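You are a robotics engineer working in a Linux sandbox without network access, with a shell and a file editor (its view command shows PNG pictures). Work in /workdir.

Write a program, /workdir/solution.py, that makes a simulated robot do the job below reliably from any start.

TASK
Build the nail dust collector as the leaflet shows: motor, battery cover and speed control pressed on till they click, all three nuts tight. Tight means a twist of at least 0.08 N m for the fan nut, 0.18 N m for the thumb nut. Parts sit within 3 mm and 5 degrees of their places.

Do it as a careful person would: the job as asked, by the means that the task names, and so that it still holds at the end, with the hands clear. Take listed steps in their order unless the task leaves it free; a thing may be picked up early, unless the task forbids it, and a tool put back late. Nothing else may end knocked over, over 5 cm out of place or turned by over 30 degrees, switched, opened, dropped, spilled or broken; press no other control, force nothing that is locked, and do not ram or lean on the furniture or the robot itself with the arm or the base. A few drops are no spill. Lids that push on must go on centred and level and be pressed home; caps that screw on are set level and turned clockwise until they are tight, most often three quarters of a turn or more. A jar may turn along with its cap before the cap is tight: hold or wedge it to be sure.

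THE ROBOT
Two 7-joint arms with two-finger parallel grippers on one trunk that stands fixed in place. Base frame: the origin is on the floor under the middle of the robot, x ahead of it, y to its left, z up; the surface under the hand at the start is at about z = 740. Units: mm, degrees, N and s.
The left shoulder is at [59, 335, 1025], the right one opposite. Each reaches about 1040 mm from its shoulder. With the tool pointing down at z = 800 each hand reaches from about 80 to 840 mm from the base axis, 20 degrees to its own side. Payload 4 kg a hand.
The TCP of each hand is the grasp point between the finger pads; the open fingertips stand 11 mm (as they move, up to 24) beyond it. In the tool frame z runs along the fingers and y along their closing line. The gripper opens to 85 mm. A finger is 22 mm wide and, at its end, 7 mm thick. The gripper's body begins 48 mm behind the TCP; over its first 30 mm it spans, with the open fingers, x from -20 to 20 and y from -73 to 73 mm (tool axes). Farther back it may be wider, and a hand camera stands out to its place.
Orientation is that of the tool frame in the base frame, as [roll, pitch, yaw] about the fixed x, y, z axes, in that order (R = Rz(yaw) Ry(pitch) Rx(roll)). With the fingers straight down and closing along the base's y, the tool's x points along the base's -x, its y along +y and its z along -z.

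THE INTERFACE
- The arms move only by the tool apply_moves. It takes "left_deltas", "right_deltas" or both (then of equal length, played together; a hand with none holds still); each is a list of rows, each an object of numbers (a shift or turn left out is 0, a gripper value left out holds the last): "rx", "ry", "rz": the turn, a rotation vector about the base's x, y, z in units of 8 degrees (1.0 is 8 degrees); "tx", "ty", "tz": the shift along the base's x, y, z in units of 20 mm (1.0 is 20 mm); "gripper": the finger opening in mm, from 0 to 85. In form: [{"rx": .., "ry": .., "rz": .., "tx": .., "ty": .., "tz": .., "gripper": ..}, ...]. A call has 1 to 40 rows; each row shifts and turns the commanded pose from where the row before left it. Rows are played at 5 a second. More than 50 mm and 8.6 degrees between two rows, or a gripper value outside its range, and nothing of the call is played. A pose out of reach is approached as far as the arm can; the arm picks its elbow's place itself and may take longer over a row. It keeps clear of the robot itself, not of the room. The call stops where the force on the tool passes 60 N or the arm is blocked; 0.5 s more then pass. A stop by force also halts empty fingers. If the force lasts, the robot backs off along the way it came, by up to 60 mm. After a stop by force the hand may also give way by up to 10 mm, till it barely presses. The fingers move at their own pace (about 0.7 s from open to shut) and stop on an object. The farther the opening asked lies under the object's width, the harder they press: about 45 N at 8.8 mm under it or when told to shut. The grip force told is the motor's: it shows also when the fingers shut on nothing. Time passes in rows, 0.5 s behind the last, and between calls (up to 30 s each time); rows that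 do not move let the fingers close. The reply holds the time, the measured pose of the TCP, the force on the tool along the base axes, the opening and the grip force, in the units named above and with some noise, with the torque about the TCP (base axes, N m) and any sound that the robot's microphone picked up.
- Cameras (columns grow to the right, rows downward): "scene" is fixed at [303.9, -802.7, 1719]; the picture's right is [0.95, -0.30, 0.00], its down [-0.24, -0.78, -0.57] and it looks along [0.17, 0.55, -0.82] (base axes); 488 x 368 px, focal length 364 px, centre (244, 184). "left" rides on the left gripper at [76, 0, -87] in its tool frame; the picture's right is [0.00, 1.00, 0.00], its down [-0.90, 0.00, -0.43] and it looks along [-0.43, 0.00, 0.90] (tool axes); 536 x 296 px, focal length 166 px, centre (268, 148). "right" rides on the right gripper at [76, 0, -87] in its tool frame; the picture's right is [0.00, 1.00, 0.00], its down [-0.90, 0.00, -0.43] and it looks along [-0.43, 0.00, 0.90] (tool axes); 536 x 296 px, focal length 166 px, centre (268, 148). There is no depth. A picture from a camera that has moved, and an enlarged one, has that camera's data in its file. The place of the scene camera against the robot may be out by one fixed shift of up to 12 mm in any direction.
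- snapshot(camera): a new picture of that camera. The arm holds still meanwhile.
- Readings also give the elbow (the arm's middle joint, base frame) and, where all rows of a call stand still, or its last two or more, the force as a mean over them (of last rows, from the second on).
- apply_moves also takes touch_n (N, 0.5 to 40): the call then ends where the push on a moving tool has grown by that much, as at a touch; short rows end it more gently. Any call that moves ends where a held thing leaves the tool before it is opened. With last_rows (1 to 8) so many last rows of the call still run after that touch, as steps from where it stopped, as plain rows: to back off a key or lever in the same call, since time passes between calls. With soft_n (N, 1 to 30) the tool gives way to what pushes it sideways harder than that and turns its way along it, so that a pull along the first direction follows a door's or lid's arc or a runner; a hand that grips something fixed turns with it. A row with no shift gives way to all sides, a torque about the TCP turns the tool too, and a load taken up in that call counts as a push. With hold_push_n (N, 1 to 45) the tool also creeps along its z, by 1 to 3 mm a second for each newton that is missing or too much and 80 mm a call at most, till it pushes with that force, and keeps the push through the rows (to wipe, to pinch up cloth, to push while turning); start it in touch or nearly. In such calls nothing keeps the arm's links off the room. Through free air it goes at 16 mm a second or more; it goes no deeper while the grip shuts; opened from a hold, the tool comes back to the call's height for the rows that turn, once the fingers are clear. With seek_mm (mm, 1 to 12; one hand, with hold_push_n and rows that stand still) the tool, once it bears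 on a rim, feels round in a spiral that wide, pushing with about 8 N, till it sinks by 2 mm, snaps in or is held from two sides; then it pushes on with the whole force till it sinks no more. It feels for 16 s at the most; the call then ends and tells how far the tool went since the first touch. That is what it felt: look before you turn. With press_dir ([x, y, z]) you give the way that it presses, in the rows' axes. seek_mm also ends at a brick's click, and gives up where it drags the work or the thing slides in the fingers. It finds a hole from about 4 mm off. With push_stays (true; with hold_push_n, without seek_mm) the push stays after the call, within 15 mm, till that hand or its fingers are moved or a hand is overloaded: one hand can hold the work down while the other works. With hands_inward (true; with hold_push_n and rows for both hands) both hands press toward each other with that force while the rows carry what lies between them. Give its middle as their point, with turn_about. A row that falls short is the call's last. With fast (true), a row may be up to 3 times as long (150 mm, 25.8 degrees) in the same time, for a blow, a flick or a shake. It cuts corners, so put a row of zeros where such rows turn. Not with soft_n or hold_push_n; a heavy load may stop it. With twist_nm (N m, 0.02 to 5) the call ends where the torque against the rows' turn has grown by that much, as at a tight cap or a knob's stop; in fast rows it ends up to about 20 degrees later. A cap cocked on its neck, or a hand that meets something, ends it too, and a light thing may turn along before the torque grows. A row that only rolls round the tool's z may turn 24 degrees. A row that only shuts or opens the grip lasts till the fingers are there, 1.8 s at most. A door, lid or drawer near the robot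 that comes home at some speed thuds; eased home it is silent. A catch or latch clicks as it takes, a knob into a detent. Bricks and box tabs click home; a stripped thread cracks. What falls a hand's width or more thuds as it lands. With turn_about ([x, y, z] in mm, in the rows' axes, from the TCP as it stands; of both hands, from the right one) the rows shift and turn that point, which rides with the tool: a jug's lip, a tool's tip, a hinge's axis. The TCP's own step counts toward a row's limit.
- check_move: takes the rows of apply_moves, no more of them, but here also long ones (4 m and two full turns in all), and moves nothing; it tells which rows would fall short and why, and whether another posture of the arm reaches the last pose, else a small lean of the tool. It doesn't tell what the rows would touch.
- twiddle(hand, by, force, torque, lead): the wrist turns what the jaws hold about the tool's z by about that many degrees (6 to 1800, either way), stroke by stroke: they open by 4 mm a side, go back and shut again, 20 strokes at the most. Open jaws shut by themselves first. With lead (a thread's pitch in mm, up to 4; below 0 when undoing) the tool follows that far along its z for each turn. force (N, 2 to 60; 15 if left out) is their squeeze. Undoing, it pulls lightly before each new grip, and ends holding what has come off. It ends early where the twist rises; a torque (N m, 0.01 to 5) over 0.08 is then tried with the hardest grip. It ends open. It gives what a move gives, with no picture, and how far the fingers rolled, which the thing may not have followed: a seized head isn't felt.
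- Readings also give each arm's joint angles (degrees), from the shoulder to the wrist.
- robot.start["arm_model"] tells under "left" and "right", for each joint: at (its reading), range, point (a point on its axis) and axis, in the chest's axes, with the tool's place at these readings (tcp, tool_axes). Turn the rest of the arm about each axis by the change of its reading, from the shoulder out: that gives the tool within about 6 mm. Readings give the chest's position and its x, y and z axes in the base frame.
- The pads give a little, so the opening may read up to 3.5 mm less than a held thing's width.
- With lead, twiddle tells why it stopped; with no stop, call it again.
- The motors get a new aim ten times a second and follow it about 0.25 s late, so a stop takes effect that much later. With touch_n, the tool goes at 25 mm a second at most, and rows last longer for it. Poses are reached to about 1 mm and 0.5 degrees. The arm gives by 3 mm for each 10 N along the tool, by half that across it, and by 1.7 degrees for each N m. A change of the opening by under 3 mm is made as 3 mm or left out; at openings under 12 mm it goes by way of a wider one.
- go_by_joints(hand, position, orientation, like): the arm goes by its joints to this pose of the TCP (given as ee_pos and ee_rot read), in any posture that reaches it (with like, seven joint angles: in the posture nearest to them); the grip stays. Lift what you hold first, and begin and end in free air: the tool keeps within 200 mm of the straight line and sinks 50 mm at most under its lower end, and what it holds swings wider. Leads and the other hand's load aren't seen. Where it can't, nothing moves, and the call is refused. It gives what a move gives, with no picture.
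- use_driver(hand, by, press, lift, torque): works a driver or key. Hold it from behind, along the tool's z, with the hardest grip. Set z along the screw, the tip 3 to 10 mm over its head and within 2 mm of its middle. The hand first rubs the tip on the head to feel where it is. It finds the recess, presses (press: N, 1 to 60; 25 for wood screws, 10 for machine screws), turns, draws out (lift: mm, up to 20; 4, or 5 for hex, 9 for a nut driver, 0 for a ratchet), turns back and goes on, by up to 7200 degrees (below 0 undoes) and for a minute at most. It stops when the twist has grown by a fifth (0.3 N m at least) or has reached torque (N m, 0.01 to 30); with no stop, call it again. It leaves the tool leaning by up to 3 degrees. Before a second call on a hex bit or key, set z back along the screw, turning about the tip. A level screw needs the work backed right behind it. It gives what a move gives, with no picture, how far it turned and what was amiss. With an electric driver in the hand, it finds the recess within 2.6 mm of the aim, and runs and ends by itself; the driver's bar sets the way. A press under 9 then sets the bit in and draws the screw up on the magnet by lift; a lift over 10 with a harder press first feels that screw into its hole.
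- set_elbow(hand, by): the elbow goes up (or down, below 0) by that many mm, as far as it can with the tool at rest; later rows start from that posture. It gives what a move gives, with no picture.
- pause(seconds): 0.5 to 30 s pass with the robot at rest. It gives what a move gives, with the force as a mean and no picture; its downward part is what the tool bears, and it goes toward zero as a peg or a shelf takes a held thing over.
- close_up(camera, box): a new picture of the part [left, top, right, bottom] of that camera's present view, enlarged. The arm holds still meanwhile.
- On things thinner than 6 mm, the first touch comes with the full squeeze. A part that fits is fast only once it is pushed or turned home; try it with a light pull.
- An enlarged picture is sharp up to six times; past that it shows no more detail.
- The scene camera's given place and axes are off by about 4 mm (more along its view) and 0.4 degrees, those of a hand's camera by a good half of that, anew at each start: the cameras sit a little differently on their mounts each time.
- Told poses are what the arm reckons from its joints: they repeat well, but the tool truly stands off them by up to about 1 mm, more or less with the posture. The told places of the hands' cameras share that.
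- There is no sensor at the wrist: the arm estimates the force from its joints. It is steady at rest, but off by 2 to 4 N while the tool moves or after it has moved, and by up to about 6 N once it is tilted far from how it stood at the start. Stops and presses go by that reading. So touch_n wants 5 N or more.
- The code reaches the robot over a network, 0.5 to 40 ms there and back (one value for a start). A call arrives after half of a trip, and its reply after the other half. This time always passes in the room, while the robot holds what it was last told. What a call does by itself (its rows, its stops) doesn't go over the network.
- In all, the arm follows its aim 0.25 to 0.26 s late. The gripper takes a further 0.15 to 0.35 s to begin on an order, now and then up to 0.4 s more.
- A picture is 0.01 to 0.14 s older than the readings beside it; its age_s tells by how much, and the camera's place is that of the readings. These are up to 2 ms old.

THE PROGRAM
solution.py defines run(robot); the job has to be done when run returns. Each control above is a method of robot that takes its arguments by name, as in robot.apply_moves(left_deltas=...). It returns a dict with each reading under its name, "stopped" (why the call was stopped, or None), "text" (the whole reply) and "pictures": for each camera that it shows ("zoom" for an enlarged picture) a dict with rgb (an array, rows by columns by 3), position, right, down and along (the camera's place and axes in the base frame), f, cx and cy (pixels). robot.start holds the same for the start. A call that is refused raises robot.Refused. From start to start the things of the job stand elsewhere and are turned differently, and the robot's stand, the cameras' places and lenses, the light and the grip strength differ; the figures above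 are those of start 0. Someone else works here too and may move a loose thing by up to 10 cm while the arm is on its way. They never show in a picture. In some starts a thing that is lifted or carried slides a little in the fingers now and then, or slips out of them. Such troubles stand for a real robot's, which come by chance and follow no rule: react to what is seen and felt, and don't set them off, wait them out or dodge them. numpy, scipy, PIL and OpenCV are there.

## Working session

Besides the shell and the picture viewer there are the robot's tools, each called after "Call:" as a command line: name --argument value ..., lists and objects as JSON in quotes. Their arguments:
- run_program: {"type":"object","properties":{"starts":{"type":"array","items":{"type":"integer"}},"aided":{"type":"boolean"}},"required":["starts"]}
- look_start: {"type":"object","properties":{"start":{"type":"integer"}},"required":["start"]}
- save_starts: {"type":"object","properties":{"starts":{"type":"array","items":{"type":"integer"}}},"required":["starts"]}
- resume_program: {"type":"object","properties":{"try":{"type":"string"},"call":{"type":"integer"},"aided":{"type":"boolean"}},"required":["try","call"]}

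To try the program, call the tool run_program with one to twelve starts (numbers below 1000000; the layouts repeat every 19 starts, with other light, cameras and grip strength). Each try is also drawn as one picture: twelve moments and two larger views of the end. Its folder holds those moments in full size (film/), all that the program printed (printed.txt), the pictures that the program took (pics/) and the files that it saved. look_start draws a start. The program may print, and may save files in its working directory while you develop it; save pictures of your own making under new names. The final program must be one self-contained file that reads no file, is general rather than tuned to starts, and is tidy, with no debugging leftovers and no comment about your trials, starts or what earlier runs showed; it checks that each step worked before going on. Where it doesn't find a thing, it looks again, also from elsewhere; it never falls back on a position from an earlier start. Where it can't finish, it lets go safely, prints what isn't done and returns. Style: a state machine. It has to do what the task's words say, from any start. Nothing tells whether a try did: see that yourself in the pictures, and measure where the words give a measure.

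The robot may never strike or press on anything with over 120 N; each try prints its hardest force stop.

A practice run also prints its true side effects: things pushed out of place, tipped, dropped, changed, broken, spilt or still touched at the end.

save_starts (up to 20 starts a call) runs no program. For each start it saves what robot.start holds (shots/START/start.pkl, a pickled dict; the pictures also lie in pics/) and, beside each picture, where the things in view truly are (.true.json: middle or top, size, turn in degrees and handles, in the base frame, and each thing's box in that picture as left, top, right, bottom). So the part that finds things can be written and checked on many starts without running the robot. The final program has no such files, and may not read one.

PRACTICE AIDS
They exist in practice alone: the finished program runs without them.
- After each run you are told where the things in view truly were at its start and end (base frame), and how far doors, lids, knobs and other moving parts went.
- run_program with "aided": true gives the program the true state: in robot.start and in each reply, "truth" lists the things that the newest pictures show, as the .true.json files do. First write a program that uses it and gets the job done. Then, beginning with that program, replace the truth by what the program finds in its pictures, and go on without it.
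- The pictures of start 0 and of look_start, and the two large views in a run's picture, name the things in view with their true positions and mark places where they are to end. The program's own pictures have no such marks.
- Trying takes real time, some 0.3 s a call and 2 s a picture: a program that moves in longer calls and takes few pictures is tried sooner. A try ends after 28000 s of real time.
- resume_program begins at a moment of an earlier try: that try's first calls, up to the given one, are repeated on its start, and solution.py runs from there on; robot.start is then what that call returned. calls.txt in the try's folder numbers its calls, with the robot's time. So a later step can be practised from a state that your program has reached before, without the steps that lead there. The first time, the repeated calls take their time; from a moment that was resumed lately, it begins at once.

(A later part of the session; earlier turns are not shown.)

```bash
cd /workdir && cat src/a_geometry.py src/b_shapes.py
```

```text
"""Builds the nail dust collector with two arms and their hand cameras.

Every thing on the table has a small solid model. The models are fitted to the
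edges in the hand cameras' pictures, which tells where a part lies, how it sits
in the fingers and where the housing stands. A state machine takes the parts in
the leaflet's order through finding, grasping, placing, fastening and checking.
Units are mm, degrees, N and N m, in the robot's base frame.
"""

import enum
import functools
import itertools
import math
from dataclasses import dataclass

import cv2
import numpy as np
from scipy.spatial import ConvexHull
from scipy.spatial.transform import Rotation

HANDS = ("left", "right")
UP = np.array([0.0, 0.0, 1.0])
TABLE = 740.0


# ----------------------------------------------------------------------------
# Geometry
# ----------------------------------------------------------------------------

def vec(*values):
    return np.array(values, float)


def norm(v):
    return float(np.linalg.norm(v))


def unit(v):
    return v / np.maximum(np.linalg.norm(v, axis=-1, keepdims=True), 1e-9)


def wrap(angle, period=360.0):
    """The equivalent angle nearest to zero."""
    return (angle + period / 2) % period - period / 2


def rot_z(degrees):
    c, s = math.cos(math.radians(degrees)), math.sin(math.radians(degrees))
    return np.array([[c, -s, 0.0], [s, c, 0.0], [0.0, 0.0, 1.0]])


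def rot_y(degrees):
    c, s = math.cos(math.radians(degrees)), math.sin(math.radians(degrees))
    return np.array([[c, 0.0, s], [0.0, 1.0, 0.0], [-s, 0.0, c]])


def from_rotvec(degrees):
    return Rotation.from_rotvec(degrees, degrees=True).as_matrix()


def to_rotvec(matrix):
    return Rotation.from_matrix(matrix).as_rotvec(degrees=True)


def orthonormal(matrix):
    """The rotation nearest to a matrix."""
    u, _, vt = np.linalg.svd(matrix)
    return u @ vt


def heading(v):
    return math.degrees(math.atan2(v[1], v[0]))


def tool_down(yaw, lean=0.0):
    """Tool axes with the camera on the side `yaw`; a lean lifts that side."""
    return rot_z(yaw) @ np.diag([1.0, -1.0, -1.0]) @ rot_y(lean)


class Pose:
    """A rigid transform."""

    def __init__(self, p=(0.0, 0.0, 0.0), R=None):
        self.p = np.array(p, float)
        self.R = np.eye(3) if R is None else np.array(R, float)

    def __matmul__(self, other):
        return Pose(self.p + self.R @ other.p, self.R @ other.R)

    def __call__(self, points):
        return np.asarray(points, float) @ self.R.T + self.p

    def inverse(self):
        return Pose(-self.R.T @ self.p, self.R.T)

    def shifted(self, by):
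        return Pose(self.p + by, self.R)

    def raised(self, by):
        return self.shifted(UP * by)

    def at_height(self, z):
        return self.raised(z - self.p[2])

    @property
    def yaw(self):
        return heading(self.R[:, 0])

    @property
    def tilt(self):
        return math.degrees(math.acos(np.clip(self.R[2, 2], -1, 1)))


def upright(x, y, z, yaw=0.0):
    return Pose((x, y, z), rot_z(yaw))


class Kinematics:
    """Closed-form postures of one arm, close enough to choose among them."""

    def __init__(self, start, hand):
        model = start["arm_model"][hand]
        points = np.array(model["point"], float)
        self.shoulder = vec(*points[0][:2], points[1][2]) + start["chest position"]
        self.upper = norm(points[3] - points[1])
        self.fore = norm(points[5] - points[3])
        self.hand = norm(np.array(model["tcp"]) - points[5])
        self.limits = np.array(model["range"], float)
        self.side = -float(np.sign(model["axis"][0][2]))

    def tool(self, q):
        """The tool's pose at these joint angles."""
        s = self.side
        upper = rot_z(-s * q[0]) @ rot_y(q[1]) @ rot_z(s * q[2])
        fore = upper @ rot_y(q[3])
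        R = fore @ rot_z(s * q[4]) @ rot_y(q[5]) @ rot_z(s * q[6] + 180)
        return Pose(self.shoulder + upper[:, 2] * self.upper + fore[:, 2] * self.fore + R[:, 2] * self.hand, R)

    def postures(self, tool, third_joint=0.0):
        """Elbow-up joint angles for this pose that keep off the joints' ends and the other arm."""
        wrist = tool.p - self.hand * tool.R[:, 2]
        other = self.shoulder * vec(1, -1, 1)
        if min(norm((point - other)[:2]) for point in (wrist, tool.p)) < 340:
            return
        wrist = wrist - self.shoulder
        cosine = (wrist @ wrist - self.upper ** 2 - self.fore ** 2) / (2 * self.upper * self.fore)
        elbow, s = math.degrees(math.acos(np.clip(cosine, -1, 1))), self.side
        if not 19 < elbow < self.limits[3, 1] - 1:
            return
        for swivel in s * third_joint + vec(0, 20, -20, 40, -40):
            v = rot_z(swivel) @ (vec(0, 0, self.upper) + rot_y(elbow) @ vec(0, 0, self.fore))
            ahead = wrist[0] ** 2 + wrist[1] ** 2 - v[1] ** 2
            if ahead <= 0:
                continue
            lift = heading((wrist[2], math.sqrt(ahead))) - heading((v[2], v[0]))
            swing = heading(wrist) - heading((math.sqrt(ahead), v[1]))
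            m = (rot_z(swing) @ rot_y(lift) @ rot_z(swivel) @ rot_y(elbow)).T @ tool.R
            bend = math.degrees(math.acos(np.clip(m[2, 2], -1, 1)))
            twist, roll = heading(m[:, 2]), heading((-m[2, 0], m[2, 1])) - 180
            for flip in (0, 180):
                q = wrap(vec(-s * swing, lift, s * swivel, elbow, s * twist + flip,
                             -bend if flip else bend, s * roll + flip))
                if abs(q[4]) < 125 and np.all(np.abs(q) < self.limits[:, 1] - (8, 8, 8, 0, 8, 4, 10)):
                    yield q

    def reaches(self, tool):
        return next(self.postures(tool), None) is not None

    def nearest(self, tool, q, third_joint=0.0):
        """The posture for this pose that takes the least wrist motion from q."""
        return min(self.postures(tool, third_joint), default=None,
                   key=lambda other: norm((other - q)[4:6]) + 3 * abs(other[2] - third_joint))

    def path(self, start, end, splits=3):
        """Postures up to `end` between which the tool keeps near a straight line."""
        tools = [self.tool(q) for q in np.linspace(start, end, 9)]
        points = np.array([tool.p for tool in tools])
        chord = np.linspace(points[0], points[-1], 25)
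        stray = np.linalg.norm(points[:, None] - chord, axis=2).min(1).max()
        if splits and (stray > 90 or points[:, 2].min() < chord[:, 2].min() - 12):
            halfway, pose = (start + end) / 2, self.within_reach(Pose(chord[12], tools[4].R))
            middle = self.nearest(pose, halfway, halfway[2]) if pose else None
            if middle is not None:
                return self.path(start, middle, splits - 1) + self.path(middle, end, splits - 1)
        return [end]

    def within_reach(self, tool, pivot=None):
        """The pose, leaned about the TCP or a pivot as far as it takes, or None."""
        pivot = tool.p if pivot is None else pivot
        axis = rot_z(self.azimuth(tool.p)) @ vec(0, -1, 0)
        for lean in sorted(range(48, -49, -4), key=abs):
            turn = from_rotvec(axis * lean)
            leaned = Pose(pivot + turn @ (tool.p - pivot), turn @ tool.R)
            if self.reaches(leaned):
                return leaned
        return None

    def azimuth(self, point):
        return heading(np.asarray(point)[:2] - self.shoulder[:2])


# ----------------------------------------------------------------------------
# Solid models
# ----------------------------------------------------------------------------

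def spaced(a, b, spacing):
    """Evenly spaced points between a and b, the ends left out."""
    count = max(1, round(norm(b - a) / spacing))
    return a + (b - a) * ((np.arange(count) + 0.5) / count)[:, None]


def ring(radius, count, centre=(0.0, 0.0)):
    angles = np.arange(count) * 2 * np.pi / count
    return np.column_stack([np.cos(angles), np.sin(angles)]) * radius + centre


def rectangle(half_x, half_y, centre=(0.0, 0.0)):
    return vec((1, 1), (-1, 1), (-1, -1), (1, -1)) * (half_x, half_y) + centre


def level(outline, z):
    return np.column_stack([outline, np.full(len(outline), z)])


class Shape:
    """Convex blocks, which collide and hide things, and the edges a camera sees.

    An edge point with a radius stands for the outline of a rounded surface,
    which lies that far beside it as seen from the camera.
    """

    def __init__(self, spacing=2.5):
        self.spacing = spacing
        self.blocks, self.opaque, self.opaque_corners = [], [], []
        self.cloud = np.zeros((0, 3))
        self.edges = np.zeros((0, 7))

    def block(self, *layers, opaque=True):
        """The convex solid through these outlines, given with their heights."""
        outlines = [level(outline, z) for outline, z in layers]
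        corners = np.vstack(outlines)
        self.blocks.append(np.unique(ConvexHull(corners).equations.round(5), axis=0))
        if opaque:
            self.opaque.append(self.blocks[-1])
            self.opaque_corners.append(corners)
        rims = [pair for o in outlines for pair in zip(o, np.roll(o, 1, 0))]
        posts = [pair for a, b in zip(outlines, outlines[1:]) for pair in zip(a, b)]
        between = [spaced(a, b, 8) for a, b in rims + posts if norm(b - a) > 8]
        self.cloud = np.vstack([self.cloud, corners, *between])
        return self

    def prism(self, outline, bottom, top, opaque=True):
        return self.block((outline, bottom), (outline, top), opaque=opaque)

    def _add_edges(self, points, tangents, radius):
        tangents = np.broadcast_to(tangents, points.shape)
        rows = np.column_stack([points, tangents, np.full(len(points), radius)])
        self.edges = np.vstack([self.edges, rows])
        return self

    def line(self, a, b, radius=0.0):
        a, b = vec(*a), vec(*b)
        for side in {radius, -radius}:
            self._add_edges(spaced(a, b, self.spacing), unit(b - a), side)
        return self

    def loop(self, outline, z, corner=1.0, radius=0.0):
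        """The sides of a level polygon, short of its rounded corners."""
        points = level(outline, z)
        for a, b in zip(points, np.roll(points, -1, 0)):
            inset = unit(b - a) * corner
            self.line(a + inset, b - inset, radius)
        return self

    def circle(self, radius, z, centre=(0.0, 0.0)):
        count = max(14, round(2 * np.pi * radius / self.spacing))
        tangents = level(ring(1, count), 0) @ rot_z(90).T
        return self._add_edges(level(ring(radius, count, centre), z), tangents, 0.0)

    def cylinder(self, radius, bottom, top, centre=(0.0, 0.0)):
        """A round block with the outlines of its sides."""
        self.prism(ring(radius, 16, centre), bottom, top)
        return self.line((*centre, bottom + 1), (*centre, top - 1), radius)

    def radius(self):
        return float(np.linalg.norm(self.cloud, axis=1).max())

    def distance(self, points):
        """How far the points are from the solid at least."""
        return np.min([(points @ b[:, :3].T + b[:, 3]).max(1) for b in self.blocks], 0)

    def hides(self, points, eye, grow):
        """Whether the solid, grown by that much, lies between points and eye."""
        hidden = np.zeros(len(points), bool)
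        for planes in self.opaque:
            near = points @ planes[:, :3].T + planes[:, 3] - grow
            far = planes[:, :3] @ eye + planes[:, 3] - grow
            with np.errstate(divide="ignore", invalid="ignore"):
                crossing = near / (near - far)
            enter = np.where(near > 0, np.where(far > 0, 2.0, crossing), 0.0).max(1)
            leave = np.where((near <= 0) & (far > 0), crossing, 1.0).min(1)
            hidden |= enter < leave
        return hidden


@dataclass(eq=False)
class Body:
    """A shape at a pose."""
    shape: Shape
    pose: Pose

    @property
    def cloud(self):
        return self.pose(self.shape.cloud)

    def could_hide(self, points, eye):
        rays, middle = points - eye, self.pose.p - eye
        along = np.clip(rays @ middle / np.sum(rays * rays, 1), 0, 1)
        return np.linalg.norm(rays * along[:, None] - middle, axis=1).min() < self.shape.radius + 2

    @property
    def bottom(self):
        return float(self.cloud[:, 2].min())

    @property
    def top(self):
        return float(self.cloud[:, 2].max())

    def hides(self, points, eye, grow):
        local = self.pose.inverse()
        return self.shape.hides(local(points), local(eye), grow)

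    def gap(self, others, enough=25.0):
        """The least distance to these bodies, counted up to `enough`."""
        cloud, gap = self.cloud, enough
        for other in others:
            near = cloud[np.linalg.norm(cloud - other.pose.p, axis=1) < other.shape.radius + gap]
            if len(near):
                gap = min(gap, other.shape.distance(other.pose.inverse()(near)).min(),
                          self.shape.distance(self.pose.inverse()(other.cloud)).min())
        return float(gap)


def fingertip(opening):
    """How far the fingertips stand beyond the TCP; they swing on a linkage."""
    sideways = 37.6 - (85 - opening) / 2
    return 11 + 13 * (math.sqrt(57.15 ** 2 - sideways ** 2) - 43.04) / 14.1


@functools.lru_cache(maxsize=None)
def hand_shape(opening):
    """The gripper with its camera and wrist, in the tool frame."""
    shape, tip, half = Shape(), fingertip(opening), opening / 2
    for side in (1, -1):
        def section(half_x, inner, outer):
            return rectangle(half_x, (outer - inner) / 2, (0, side * (half + (inner + outer) / 2)))
        shape.block((section(11, 0, 7), tip), (section(11, 0, 14), tip - 35))
        shape.block((section(14, 0, 14), tip - 35), (section(19, 0, 32), tip - 45),
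                    (section(19, 0, 32), -48))
    shape.prism(rectangle(20, 61 + opening / 7), -78, -48)
    shape.prism(ring(46, 8), -310, -78)
    return shape.prism(rectangle(33, 28, (70, 0)), -130, -86, opaque=False)


def housing_shape():
    """Origin under the chamber's middle, x to the back, the deck toward -y."""
    shape = Shape(5.0)
    for side in (1, -1):
        shape.prism(rectangle(3.2, 86, (side * 71.8, 0)), 0, 83)
        shape.prism(rectangle(75, 8.1, (0, side * 77.9)), 0, 83)
        shape.prism(ring(2.7, 6, (0, side * 78)), 83, 96.5).circle(2.2, 96.5, (0, side * 78))
        shape.prism(ring(3, 6, (-102, side * 50)), 52, 62.5).circle(2.8, 62.5, (-102, side * 50))
    shape.prism(rectangle(75, 86), 0, 6)
    shape.prism(rectangle(75, 35, (0, -121)), 0, 42)
    shape.prism(rectangle(25, 86, (-100, 0)), 0, 52)
    shape.prism(rectangle(37.3, 13.25, (24, -124)), 42, 48)
    shape.loop(rectangle(75, 86), 82.6, 8).loop(rectangle(68.6, 69.8), 82.6, 4)
    shape.line((-66, -156, 41.6), (66, -156, 41.6))
    shape.line((-125, -77, 51.6), (-125, 77, 51.6))
    for side in (1, -1):
        shape.line((side * 75, -147, 41.6), (side * 75, -94, 41.6))
        shape.line((-116, side * 86, 51.6), (-83, side * 86, 51.6))
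    shape.loop(rectangle(37.3, 13.25, (24, -124)), 47.6, 3)
    for x in (0, 24, 48):
        shape.circle(9.4, 47.4, (x, -124))
    return shape


def motor_shape():
    shape = Shape().cylinder(18, 0, 18).cylinder(2.8, 18, 43)
    return shape.circle(18, 1).circle(17.4, 18).circle(13.9, 18).circle(2.8, 42.6)


def fan_shape():
    shape = Shape().cylinder(14.8, 0, 16.8)
    for blade in range(7):
        corners = vec((22, 6.2, 7), (52.6, 14.3, 7.3), (52.9, -16.2, 0.9), (22, -8.7, 0.5))
        corners = corners @ rot_z(blade * 360 / 7).T
        shape.block((corners[:2, :2], 7.3), (corners[:2, :2], 6), (corners[2:, :2], 0), (corners[2:, :2], 1.3))
        for a, b in zip(corners, corners[1:]):
            shape.line(a, b)
    return shape.circle(14.8, 16.8).circle(4.3, 16.8)


def nut_shape(height, foot_radius):
    shape = Shape(2.0).cylinder(12.5, 0, height)
    return shape.circle(12.35, height).circle(3.5, height).circle(foot_radius, 0.2)


def battery_shape():
    return Shape().cylinder(9, 0, 64).circle(9, 63).circle(7, 63.9).circle(9, 0.9)


def box_shape(half_x, half_y, height):
    outline = rectangle(half_x, half_y)
    return Shape(3.0).prism(outline, 0, height).loop(outline, height, 4).loop(outline, 0, 4)


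def knob_shape():
    return Shape(2.0).cylinder(12, 0, 16.4).circle(11.3, 16.4).circle(12, 0.2)


def filter_shape():
    frame, tab = rectangle(34, 67.5), rectangle(15.8, 3)
    shape = Shape(4.0).prism(frame, 0, 13.5).prism(tab, 13.5, 24.5)
    for side in (1, -1):
        shape.loop(rectangle(31, 30.7, (0, side * 33.7)), 13.5, 2)
    return shape.loop(frame, 13.5, 3).loop(frame, 0.2, 3).loop(tab, 24.5)


def grille_shape():
    plate, tab = rectangle(86, 75), rectangle(15.8, 3)
    shape = Shape(4.0).prism(plate, 0, 2.9).prism(tab, 2.9, 15.2).loop(plate, 2.9, 8).loop(tab, 15.2)
    return shape.circle(3.4, 2.9, (78, 0)).circle(3.4, 2.9, (-78, 0))


def pad_shape():
    shape = Shape(3.0).block((rectangle(75, 22), 0), (rectangle(75, 22), 15),
                             (rectangle(72, 19), 25), (rectangle(63, 10), 31))
    shape.line((-62, 0, 15), (62, 0, 15), 22.2)
    for side in (1, -1):
        shape.line((side * 53, -10, 15), (side * 53, 10, 15), 22.2)
    return shape.loop(rectangle(75, 22), 1.5, 12)


def rack_shape():
    shape = box_shape(58, 20, 21.8)
    for x in (-38, 0, 38):
        shape.circle(10, 21.8, (x, 0))
    return shape


def leaflet_shape():
    """The slope of the leaflet's board, origin at the middle of its lower edge."""
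    shape = Shape(6.0).block((rectangle(97, 210, (97, 0)), 0), (rectangle(5, 210, (189, 0)), 265))
    for side in (1, -1):
        shape.line((0, side * 210, 1), (62, side * 210, 90))
    return shape.line((0, -210, 1), (0, 210, 1))


@dataclass(eq=False)
class Kind:
    """A sort of thing, with its colours and the range of turns that have to be told apart.

    The fingers close on its `width` along its y axis, `tips` above its foot.
    Where that cannot be done, a `stem` gives another width and height.
    """
    name: str
    shape: Shape
    colours: set
    turn: float = 180.0
    width: float = 0.0
    tips: float = 0.0
    stem: tuple = ()

    @property
    def round(self):
        return self.turn < 180

    @property
    def attitudes(self):
        """The ways in which it may rest on the table."""
        return (np.eye(3), rot_y(90)) if self in (MOTOR, BATTERY) else (np.eye(3),)

    @property
    def shoulder(self):
        """The opening of the fingers and the height at which their tips can press on it."""
        return {MOTOR: (14, 18), FAN: (14, 17)}.get(self, (0, self.shape.cloud[:, 2].max()))

    @property
    def spins(self):
        """The turns about its axis in which it may be gripped or put in."""
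        return range(0, 360, 15 if self.round else 180)


class Thing(Body):
    """A thing of some kind at a pose."""

    def __init__(self, kind, pose):
        super().__init__(kind.shape, pose)
        self.kind = kind

    def play(self, shift, turn):
        """The freedom of a thing that rests on a level surface."""
        if abs(self.pose.R[2, 2]) > 0.7:
            return shift, shift, 0, 0, 0, turn if self.kind.turn else 0
        standing = np.argmax(np.abs(self.pose.R[2]))
        return (*np.where(np.arange(3) == standing, 0, shift), *np.where(np.arange(3) == standing, turn, 0))


HOUSING = Kind("housing", housing_shape(), {"grey"}, 360)
RACK = Kind("battery rack", rack_shape(), {"wood", "gold"})
LEAFLET = Kind("leaflet", leaflet_shape(), {"grey", "pink", "teal", "blue", "red", "gold"}, 50)
MOTOR = Kind("fan motor", motor_shape(), {"grey", "gold"}, 0, 36, 8, (5.6, 26))
FAN = Kind("fan wheel", fan_shape(), {"grey"}, 360 / 7, 30, 9)
FAN_NUT = Kind("fan nut", nut_shape(11, 12.5), {"red"}, 0, 25, 2.5)
BATTERY = Kind("battery", battery_shape(), {"blue"}, 0, 18, 51)
COVER = Kind("battery cover", box_shape(41, 17, 33), {"pink"}, 180, 34, 15)
KNOB = Kind("speed control", knob_shape(), {"grey"}, 0, 24, 4)
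FILTER = Kind("filter", filter_shape(), {"teal"}, 180, 6, 15.5)
GRILLE = Kind("grille", grille_shape(), {"grey"}, 180, 6, 5)
THUMB_NUT = Kind("thumb nut", nut_shape(11.6, 11.7), {"gold", "wood"}, 0, 25, 2.5)
PAD = Kind("wrist pad", pad_shape(), {"pink"}, 180, 43, 19)


@dataclass(eq=False)
class Step:
    """One part's place in the housing.

    Above that place its foot meets what guides it at `entry` and comes to
    `rest`. There it is let go, pressed till it clicks or screwed down. A part
    that `sinks` is let go above its place, where the fingers cannot follow it.
    """
    kind: Kind
    place: Pose
    entry: float
    rest: float = 0.0
    clicks: bool = False
    screws: bool = False
    sinks: bool = False


STEPS = (
    Step(MOTOR, upright(0, 0, 6), 6, 1.4, clicks=True),
    Step(FAN, upright(0, 0, 24), 26),
    Step(FAN_NUT, upright(0, 0, 41), 9, 6.5, screws=True),
    Step(BATTERY, upright(48, -124, 5), 43),
    Step(BATTERY, upright(24, -124, 5), 43),
    Step(BATTERY, upright(0, -124, 5), 43),
    Step(COVER, upright(24, -124, 42), 28, 5.5, clicks=True),
    Step(KNOB, upright(-47, -124, 42), 10, 1.3, clicks=True),
    Step(FILTER, upright(0, 34.7, 56, 90), 27),
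    Step(FILTER, upright(0, -34.7, 56, 90), 27),
    Step(GRILLE, upright(0, 0, 83, 90), 14),
    Step(THUMB_NUT, upright(0, 78, 86), 11, 6.4, screws=True),
    Step(THUMB_NUT, upright(0, -78, 86), 11, 6.4, screws=True),
    Step(PAD, upright(-101.5, 0, 52, 90), 17, 17, sinks=True),
)
```

```bash
cd /workdir && cat src/c_vision.py src/c2_detect.py
```

```text
# ----------------------------------------------------------------------------
# Pictures
# ----------------------------------------------------------------------------

CAMERA = Pose((76, 0, -87), rot_y(-25.47) @ rot_z(90))
CAMERA_F, CAMERA_SIZE = 166.3, vec(536, 296)


def sample(image, pixels):
    """Bilinear look-up at an array of pixel positions."""
    flat = pixels.reshape(-1, 2).astype(np.float32)
    padded = np.zeros((len(flat) // 512 + 1, 512, 2), np.float32)
    padded.reshape(-1, 2)[:len(flat)] = flat
    values = cv2.remap(image, padded, None, cv2.INTER_LINEAR, borderMode=cv2.BORDER_REPLICATE)
    return values.reshape(-1, *image.shape[2:])[:len(flat)].reshape(*pixels.shape[:-1], *image.shape[2:])


@dataclass(eq=False)
class Lens:
    """What has been learned about one hand's camera."""
    mount: Pose = CAMERA
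    table_hue: np.ndarray = None


class View:
    """A picture by a hand's camera, with the pose of that hand."""

    def __init__(self, picture, lens, position, opening):
        axes = orthonormal(np.column_stack([picture[key] for key in ("right", "down", "along")]))
        self.tool = Pose(position, axes @ CAMERA.R.T)
        self.hand = Body(hand_shape(round(opening)), self.tool)
        self.lens = lens
        self.rgb = np.asarray(picture["rgb"])
        self.f = float(picture["f"])
        self.centre = vec(picture["cx"], picture["cy"]) - 0.5
        self.size = vec(self.rgb.shape[1], self.rgb.shape[0])

    def smooth(self):
        return cv2.GaussianBlur(self.rgb.astype(np.float32), (0, 0), 0.9)

    @property
    def camera(self):
        return self.tool @ self.lens.mount

    def project(self, points):
        local = self.camera.inverse()(points)
        return self.centre + self.f * local[..., :2] / np.maximum(local[..., 2:], 1.0)

    def rays(self, pixels):
        flat = (pixels - self.centre) / self.f
        return np.concatenate([flat, np.ones_like(flat[..., :1])], -1) @ self.camera.R.T

    def inside(self, pixels, margin=0.0):
        return np.all((pixels >= margin) & (pixels <= self.size - 1 - margin), -1)

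    def scale(self, point):
        """Pixels to a millimetre at that point."""
        return self.f / max(self.camera.inverse()(point)[2], 20.0)

    def sees(self, points, bodies):
        """Which points are in the picture and hidden neither by the hand nor by those bodies."""
        seen, eye = self.inside(self.project(points), 3), self.camera.p
        for body in (self.hand, *bodies):
            if seen.any() and body.could_hide(points[seen], eye):
                seen[seen] = ~body.hides(points[seen], eye, 1.0)
        return seen


# ----------------------------------------------------------------------------
# Fitting a model to the edges in pictures
# ----------------------------------------------------------------------------

class Profiles:
    """The change of colour across each visible edge point of a body, `reach` mm to both sides."""

    def __init__(self, view, body, others, reach):
        eye, edges = view.camera.p, body.shape.edges
        points, tangents = body.pose(edges[:, :3]), edges[:, 3:6] @ body.pose.R.T
        across = np.cross(tangents, unit(points - eye))
        beside = unit(across) * edges[:, 6:]
        points = points + beside
        seen = (np.linalg.norm(across, axis=1) > 0.15) & (beside @ body.pose.R[:, 2] > -0.5)
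        seen &= ~body.hides(points, eye, -0.8)
        seen[seen] = view.sees(points[seen], others)
        self.seen, self.points, self.across = seen, points[seen], unit(across[seen])
        self.pixel = 1 / view.scale(body.pose.p)
        self.step = self.pixel / 2
        self.middle = math.ceil(reach / self.step) + 3
        self.offsets = np.arange(-self.middle, self.middle + 1) * self.step
        lines = self.points[:, None] + self.across[:, None] * self.offsets[:, None]
        colours = sum(sample(view.smooth, view.project(lines + tangents[seen, None] * side * self.pixel))
                      for side in (-1.5, 0, 1.5)) / 3
        change = np.linalg.norm(np.gradient(colours, axis=1), axis=2) / self.step
        self.change = change / (colours.mean((1, 2))[:, None] + 25) * max(self.pixel, 0.25)

    def levers(self, frame):
        """How each point's offset grows with the shifts and turns of that frame."""
        points, across = frame.inverse()(self.points), self.across @ frame.R
        return np.hstack([across, np.cross(points, across) * math.pi / 180])

    def nearest(self, reach):
        """The offset of the clearest edge near each point, and how clear it is."""
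        rows, change = np.arange(len(self.points)), self.change
        peaks = np.zeros_like(change)
        peaks[:, 1:-1] = change[:, 1:-1] * (change[:, 1:-1] >= np.maximum(change[:, :-2], change[:, 2:]))
        best = np.argmax(np.sqrt(peaks) * np.exp(-0.5 * (self.offsets / reach) ** 2), 1)
        best = np.clip(best, 1, len(self.offsets) - 2)
        before, peak, after = (change[rows, best + k] for k in (-1, 0, 1))
        part = 0.5 * (before - after) / np.minimum(before - 2 * peak + after, -1e-6)
        return self.offsets[best] + self.step * np.clip(part, -0.5, 0.5), clarity(peaks[rows, best])

    def scores(self, offsets, blur):
        """The summed clarity for each row of trial offsets."""
        spread = cv2.dilate(clarity(self.change), np.ones((1, 2 * int(blur / self.step) + 1), np.uint8))
        index = np.clip(np.rint(offsets / self.step).astype(int) + self.middle, 0, 2 * self.middle)
        return spread[np.arange(len(self.points)), index].sum(1)


def clarity(change):
    return change ** 2 / (change ** 2 + 0.08 ** 2)


def twist_pose(twist):
    return Pose(twist[:3], from_rotvec(twist[3:]))


def solve(levers, offsets, weights, start, noise):
    """Robust least squares that holds the unknowns, now at `start`, to about one."""
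    step = np.zeros(len(start))
    for _ in range(4):
        w = weights / (1 + ((offsets - levers @ step) / noise) ** 2)
        w = w * 10 / max(w.sum(), 10) / noise ** 2
        step = np.linalg.solve(levers.T @ (levers * w[:, None]) + np.eye(len(start)),
                               levers.T @ (w * offsets) - start)
    return start + step


@dataclass
class Fit:
    """A fitted pose, the share of the edges that is in view and the share of these that bears it out."""
    pose: Pose
    support: float = 0.0
    seen: float = 0.0


def fit(views, body, others, play, frame=None):
    """Fits a body that may be off by `play`: shifts and turns along its own or that frame's axes."""
    play, frame = vec(*play), frame or body.pose
    free = np.flatnonzero(play)
    sweep = play * vec(1, 1, 1, *[math.radians(body.shape.radius)] * 3)

    def moved(amounts):
        twist = np.zeros(6)
        twist[free] = amounts * play[free]
        pose = frame @ twist_pose(twist) @ frame.inverse() @ body.pose
        return Body(body.shape, Pose(pose.p, orthonormal(pose.R)))

    def measure(amounts, reach):
        found = [Profiles(view, moved(amounts), others, reach) for view in views]
        found = [f for f in found if len(f.points)]
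        return found, [f.levers(frame)[:, free] * play[free] for f in found]

    amounts = np.zeros(len(free))
    found, levers = measure(amounts, norm(sweep))
    if sum(len(f.points) for f in found) < 10:
        return Fit(body.pose)
    grain = max(0.7, found[0].pixel, np.prod(2 * sweep[free] / 14) ** (1 / len(free)))
    trials = vec(*itertools.product(*(np.linspace(-1, 1, 2 * round(s / grain) + 1) * (s > grain / 2)
                                      for s in sweep[free])))
    scores = sum(f.scores(trials @ l.T, grain / 2) for f, l in zip(found, levers))
    amounts = trials[np.argmax(scores * (1 - 0.04 * (trials ** 2).mean(1)))]
    for reach in (1.5 * grain, 1.0, 0.6):
        reach = max(reach, 1.2 * found[0].pixel)
        found, levers = measure(amounts, 2 * reach)
        if not found:
            return Fit(body.pose)
        offsets, clear = (np.concatenate(c) for c in zip(*(f.nearest(reach) for f in found)))
        before, levers = amounts, np.vstack(levers)
        amounts = solve(levers, offsets, clear, before, reach / 2)
    left = offsets - levers @ (amounts - before)
    return Fit(moved(amounts).pose, float(np.mean(clear * (np.abs(left) < reach))),
               len(left) / len(body.shape.edges))


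def calibrate(views, housing, others):
    """Corrects the camera's mount from views of the housing; returns the housing's fit."""
    lens, amounts = views[0].lens, np.zeros(9)
    free, play = [0, 1, 5], vec(3, 3, 3, 0.4, 0.4, 0.4, 8, 8, 3)
    poses = [fit([view], housing, others, (13, 13, 0, 0, 0, 3)).pose for view in views]
    mount, start = lens.mount, poses[0]
    for reach in (1.2, 1.0, 0.8, 0.6):
        levers, offsets, clear = [], [], []
        for view, pose in zip(views, poses):
            found = Profiles(view, Body(housing.shape, pose), others, 2 * reach)
            common = start @ twist_pose(vec(*amounts[6:8] * play[6:8], 0, 0, 0, amounts[8] * play[8]))
            apart = found.points - common(pose.inverse()(found.points))
            offset, weight = found.nearest(reach)
            levers.append(np.hstack([-found.levers(view.camera), found.levers(common)[:, free]]) * play)
            offsets.append(offset + np.sum(apart * found.across, 1))
            clear.append(weight)
        levers, offsets, clear = np.vstack(levers), np.concatenate(offsets), np.concatenate(clear)
        before = amounts
        amounts = solve(levers, offsets, clear, before, reach / 6)
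        lens.mount = mount @ twist_pose(amounts[:6] * play[:6])
        poses = [start @ twist_pose(vec(*amounts[6:8] * play[6:8], 0, 0, 0, amounts[8] * play[8]))] * len(views)
    left = offsets - levers @ (amounts - before)
    return Fit(poses[0], float(np.mean(clear * (np.abs(left) < reach))))


# ----------------------------------------------------------------------------
# Finding things by their colour and outline
# ----------------------------------------------------------------------------

# Hues as log(red / green) and log(green / blue), counted from the table's.
PALETTE = {"table": (0, 0), "grey": (-0.18, -0.21), "wood": (0.01, 0.15), "gold": (0.08, 0.47),
           "red": (0.75, -0.27), "pink": (0.15, -0.27), "blue": (-0.40, -0.52), "teal": (-0.52, -0.21)}
CHART_CORNER, CHART_SIZE = vec(150, -850), vec(950, 1550)
SURE, LIKELY = 0.55, 0.3


def colours_of(view):
    """The index in the palette for each pixel."""
    hues = -np.diff(np.log(view.smooth + 6), axis=2)
    if view.lens.table_hue is None:
        spots = level(vec(*itertools.product(range(300, 850, 10), range(-550, 400, 10))), TABLE)
        seen = sample(hues, view.project(spots[view.sees(spots, [])]))
        warm = np.linalg.norm(seen - np.percentile(seen, 70, axis=0), axis=1) < 0.1
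        view.lens.table_hue = np.median(seen[warm], 0)
    hues -= view.lens.table_hue
    return np.argmin([np.sum((hues - hue) ** 2, 2) for hue in PALETTE.values()], 0).astype(np.uint8)


@dataclass
class Match:
    """A thing, the share of its outline that is in view and the share that parts its colour from others."""
    thing: Thing
    score: float = 0.0
    seen: float = 0.0


class Chart:
    """A view laid flat on the table: 1 where it shows the kind's colour, -1 elsewhere, 0 where it is hidden."""

    def __init__(self, view, kind, others):
        self.kind, self.eye = kind, view.camera.p
        self.cell = float(np.clip(kind.shape.radius / 30, 1.3, 5.0))
        lens = vec((view.f, 0, view.centre[0]), (0, view.f, view.centre[1]), (0, 0, 1))
        cells = np.column_stack([(self.cell, 0, 0), (0, self.cell, 0), vec(*CHART_CORNER, TABLE) - self.eye])
        signs = np.float32([1 if name in kind.colours else -1 for name in PALETTE])[colours_of(view)]
        self.signs = cv2.warpPerspective(signs, lens @ view.camera.R.T @ cells,
                                         (CHART_SIZE / self.cell).astype(int), flags=cv2.WARP_INVERSE_MAP)
        alike = [other for other in others if kind.colours & (other.kind.colours | {"grey"})]
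        self.signs[grown(self.shadow(view.hand, *alike), 3 / self.cell) > 0] = 0
        self.signs[(self.shadow(*others) > 0) & (self.signs < 0)] = 0

    def shadow(self, *bodies):
        """The cells that these bodies cover as seen from the camera."""
        mask = np.zeros(self.signs.shape, np.uint8)
        for body in bodies:
            for corners in body.shape.opaque_corners:
                rays = body.pose(corners) - self.eye
                flat = self.eye[:2] + rays[:, :2] * (self.eye[2] - TABLE) / np.maximum(-rays[:, 2:], 5)
                outline = cv2.convexHull(np.rint((flat - CHART_CORNER) / self.cell * 8).astype(np.int32))
                cv2.fillConvexPoly(mask, outline, 1, shift=3)
        return mask

    def foreshortening(self, thing):
        return 1 - (thing.top - TABLE) / 2 / (self.eye[2] - TABLE)

    def match(self, thing, reach):
        """The thing where its outline suits the colour best, within `reach` mm."""
        mask, r = self.shadow(thing), math.ceil(reach / self.cell)
        x, y, width, height = cv2.boundingRect(mask)
        if min(width, height) < 3:
            return Match(thing)
        inner = np.pad(mask[y:y + height, x:x + width], 4)
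        inner, outer = inner - grown(inner, -3), grown(inner, 3) - inner
        weights = (inner / inner.sum() - outer / outer.sum()).astype(np.float32) / 2
        signs = cv2.warpAffine(self.signs, vec((1, 0, r + 4 - x), (0, 1, r + 4 - y)),
                               (width + 2 * r + 8, height + 2 * r + 8), flags=cv2.INTER_NEAREST)
        _, score, _, (i, j) = cv2.minMaxLoc(cv2.matchTemplate(signs, weights, cv2.TM_CCORR))
        seen = np.abs(weights * signs[j:j + height + 8, i:i + width + 8]).sum()
        shift = vec(i - r, j - r, 0) * self.cell * self.foreshortening(thing)
        return Match(Thing(thing.kind, thing.pose.shifted(shift)), score, float(seen))

    def patches(self):
        """The middles and reaches of the patches of colour that are of about the kind's size."""
        _, _, boxes, middles = cv2.connectedComponentsWithStats((cv2.blur(self.signs, (3, 3)) > 0.2).astype(np.uint8))
        across = np.ptp(self.kind.shape.cloud, axis=0)
        for box, middle in zip(boxes[1:], middles[1:]):
            size = box[2:4].max() * self.cell
            if box[4] * self.cell ** 2 > across[0] * across[1] / 8 and size < 3 * across.max() + 150:
                yield CHART_CORNER + middle * self.cell, size / 2

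    def candidates(self):
        """The best match on each patch for each way in which the kind may rest."""
        kind, step = self.kind, math.degrees(3 * self.cell / self.kind.shape.radius)
        for (middle, reach), attitude in itertools.product(self.patches(), kind.attitudes):
            period = (kind.turn if attitude[2, 2] > 0.5 else 360) or 1
            poses = [resting(kind, rot_z(yaw) @ attitude) for yaw in np.arange(-period / 2, period / 2, step)]
            spot = self.eye[:2] + (middle - self.eye[:2]) * self.foreshortening(Thing(kind, poses[0]))
            for _ in range(4):
                best, pose = max(((self.match(Thing(kind, pose.shifted(vec(*spot, 0))), reach), pose)
                                  for pose in poses), key=lambda pair: pair[0].score)
                spot, before = (best.thing.pose.p - pose.p)[:2], spot
                reach = norm(spot - before)
                if reach < 4 * self.cell or best.score < 0.25 * best.seen:
                    break
            yield best


def grown(mask, cells):
    """The mask grown by that many cells, or shrunk if they are below zero."""
    disc = cv2.getStructuringElement(cv2.MORPH_ELLIPSE, (2 * round(abs(cells)) + 1,) * 2)
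    return (cv2.dilate if cells > 0 else cv2.erode)(mask, disc)


def resting(kind, R):
    """The pose of a thing that is turned so and rests on the table, its middle over the origin."""
    cloud = kind.shape.cloud @ R.T
    return Pose((*-(cloud.min(0) + cloud.max(0))[:2] / 2, TABLE - cloud[:, 2].min()), R)


def detect(views, kind, others, least_support):
    """The best match for a thing of this kind that its edges and the other views bear out, or None."""
    charts, best, best_merit = [Chart(view, kind, others) for view in views], None, 0.03
    for view, chart in zip(views, charts):
        for match in chart.candidates():
            if match.score < 0.3 * match.seen:
                continue
            thing, cell = match.thing, chart.cell
            edges = fit([view], thing, others, thing.play(1.5 * cell + 1, math.degrees(2 * cell / kind.shape.radius)))
            thing.pose = edges.pose
            if edges.support < least_support or edges.seen < 0.35 or thing.gap(others) < -6:
                continue
            evidence = sum(m.score - 0.2 * m.seen for m in (other.match(thing, 7) for other in charts))
            merit = evidence * edges.support * edges.seen * (0.6 if kind is BATTERY and thing.pose.tilt > 45 else 1)
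            if merit > best_merit:
                best, best_merit = match, merit
    return best


def follow(view, thing, others):
    """The thing if this view leaves it where it was, another one if it has moved, or None if it is gone."""
    here = Chart(view, thing.kind, others).match(thing, 5)
    if here.seen < 0.5 or here.score > 0.7 * here.seen:
        return thing
    found = detect([view], thing.kind, others, SURE)
    if found and found.score > here.score + 0.1:
        moved = thing.shape.distance(thing.pose.inverse()(found.thing.cloud)).max()
        return found.thing if moved > 5 else thing
    return thing if here.score > 0.15 * here.seen else None


def shows_minus(view, battery):
    """Whether the end taken for the battery's top is its minus pole, which is as blue as its sleeve."""
    face = battery.pose(level(np.vstack([ring(3, 8), ring(5, 12)]), 64))
    facing = unit(view.camera.p - face[0]) @ battery.pose.R[:, 2] > 0.25
    blue = np.float32(colours_of(view) == list(PALETTE).index("blue"))
    return facing and view.sees(face, []).all() and sample(blue, view.project(face)).mean() > 0.6
```

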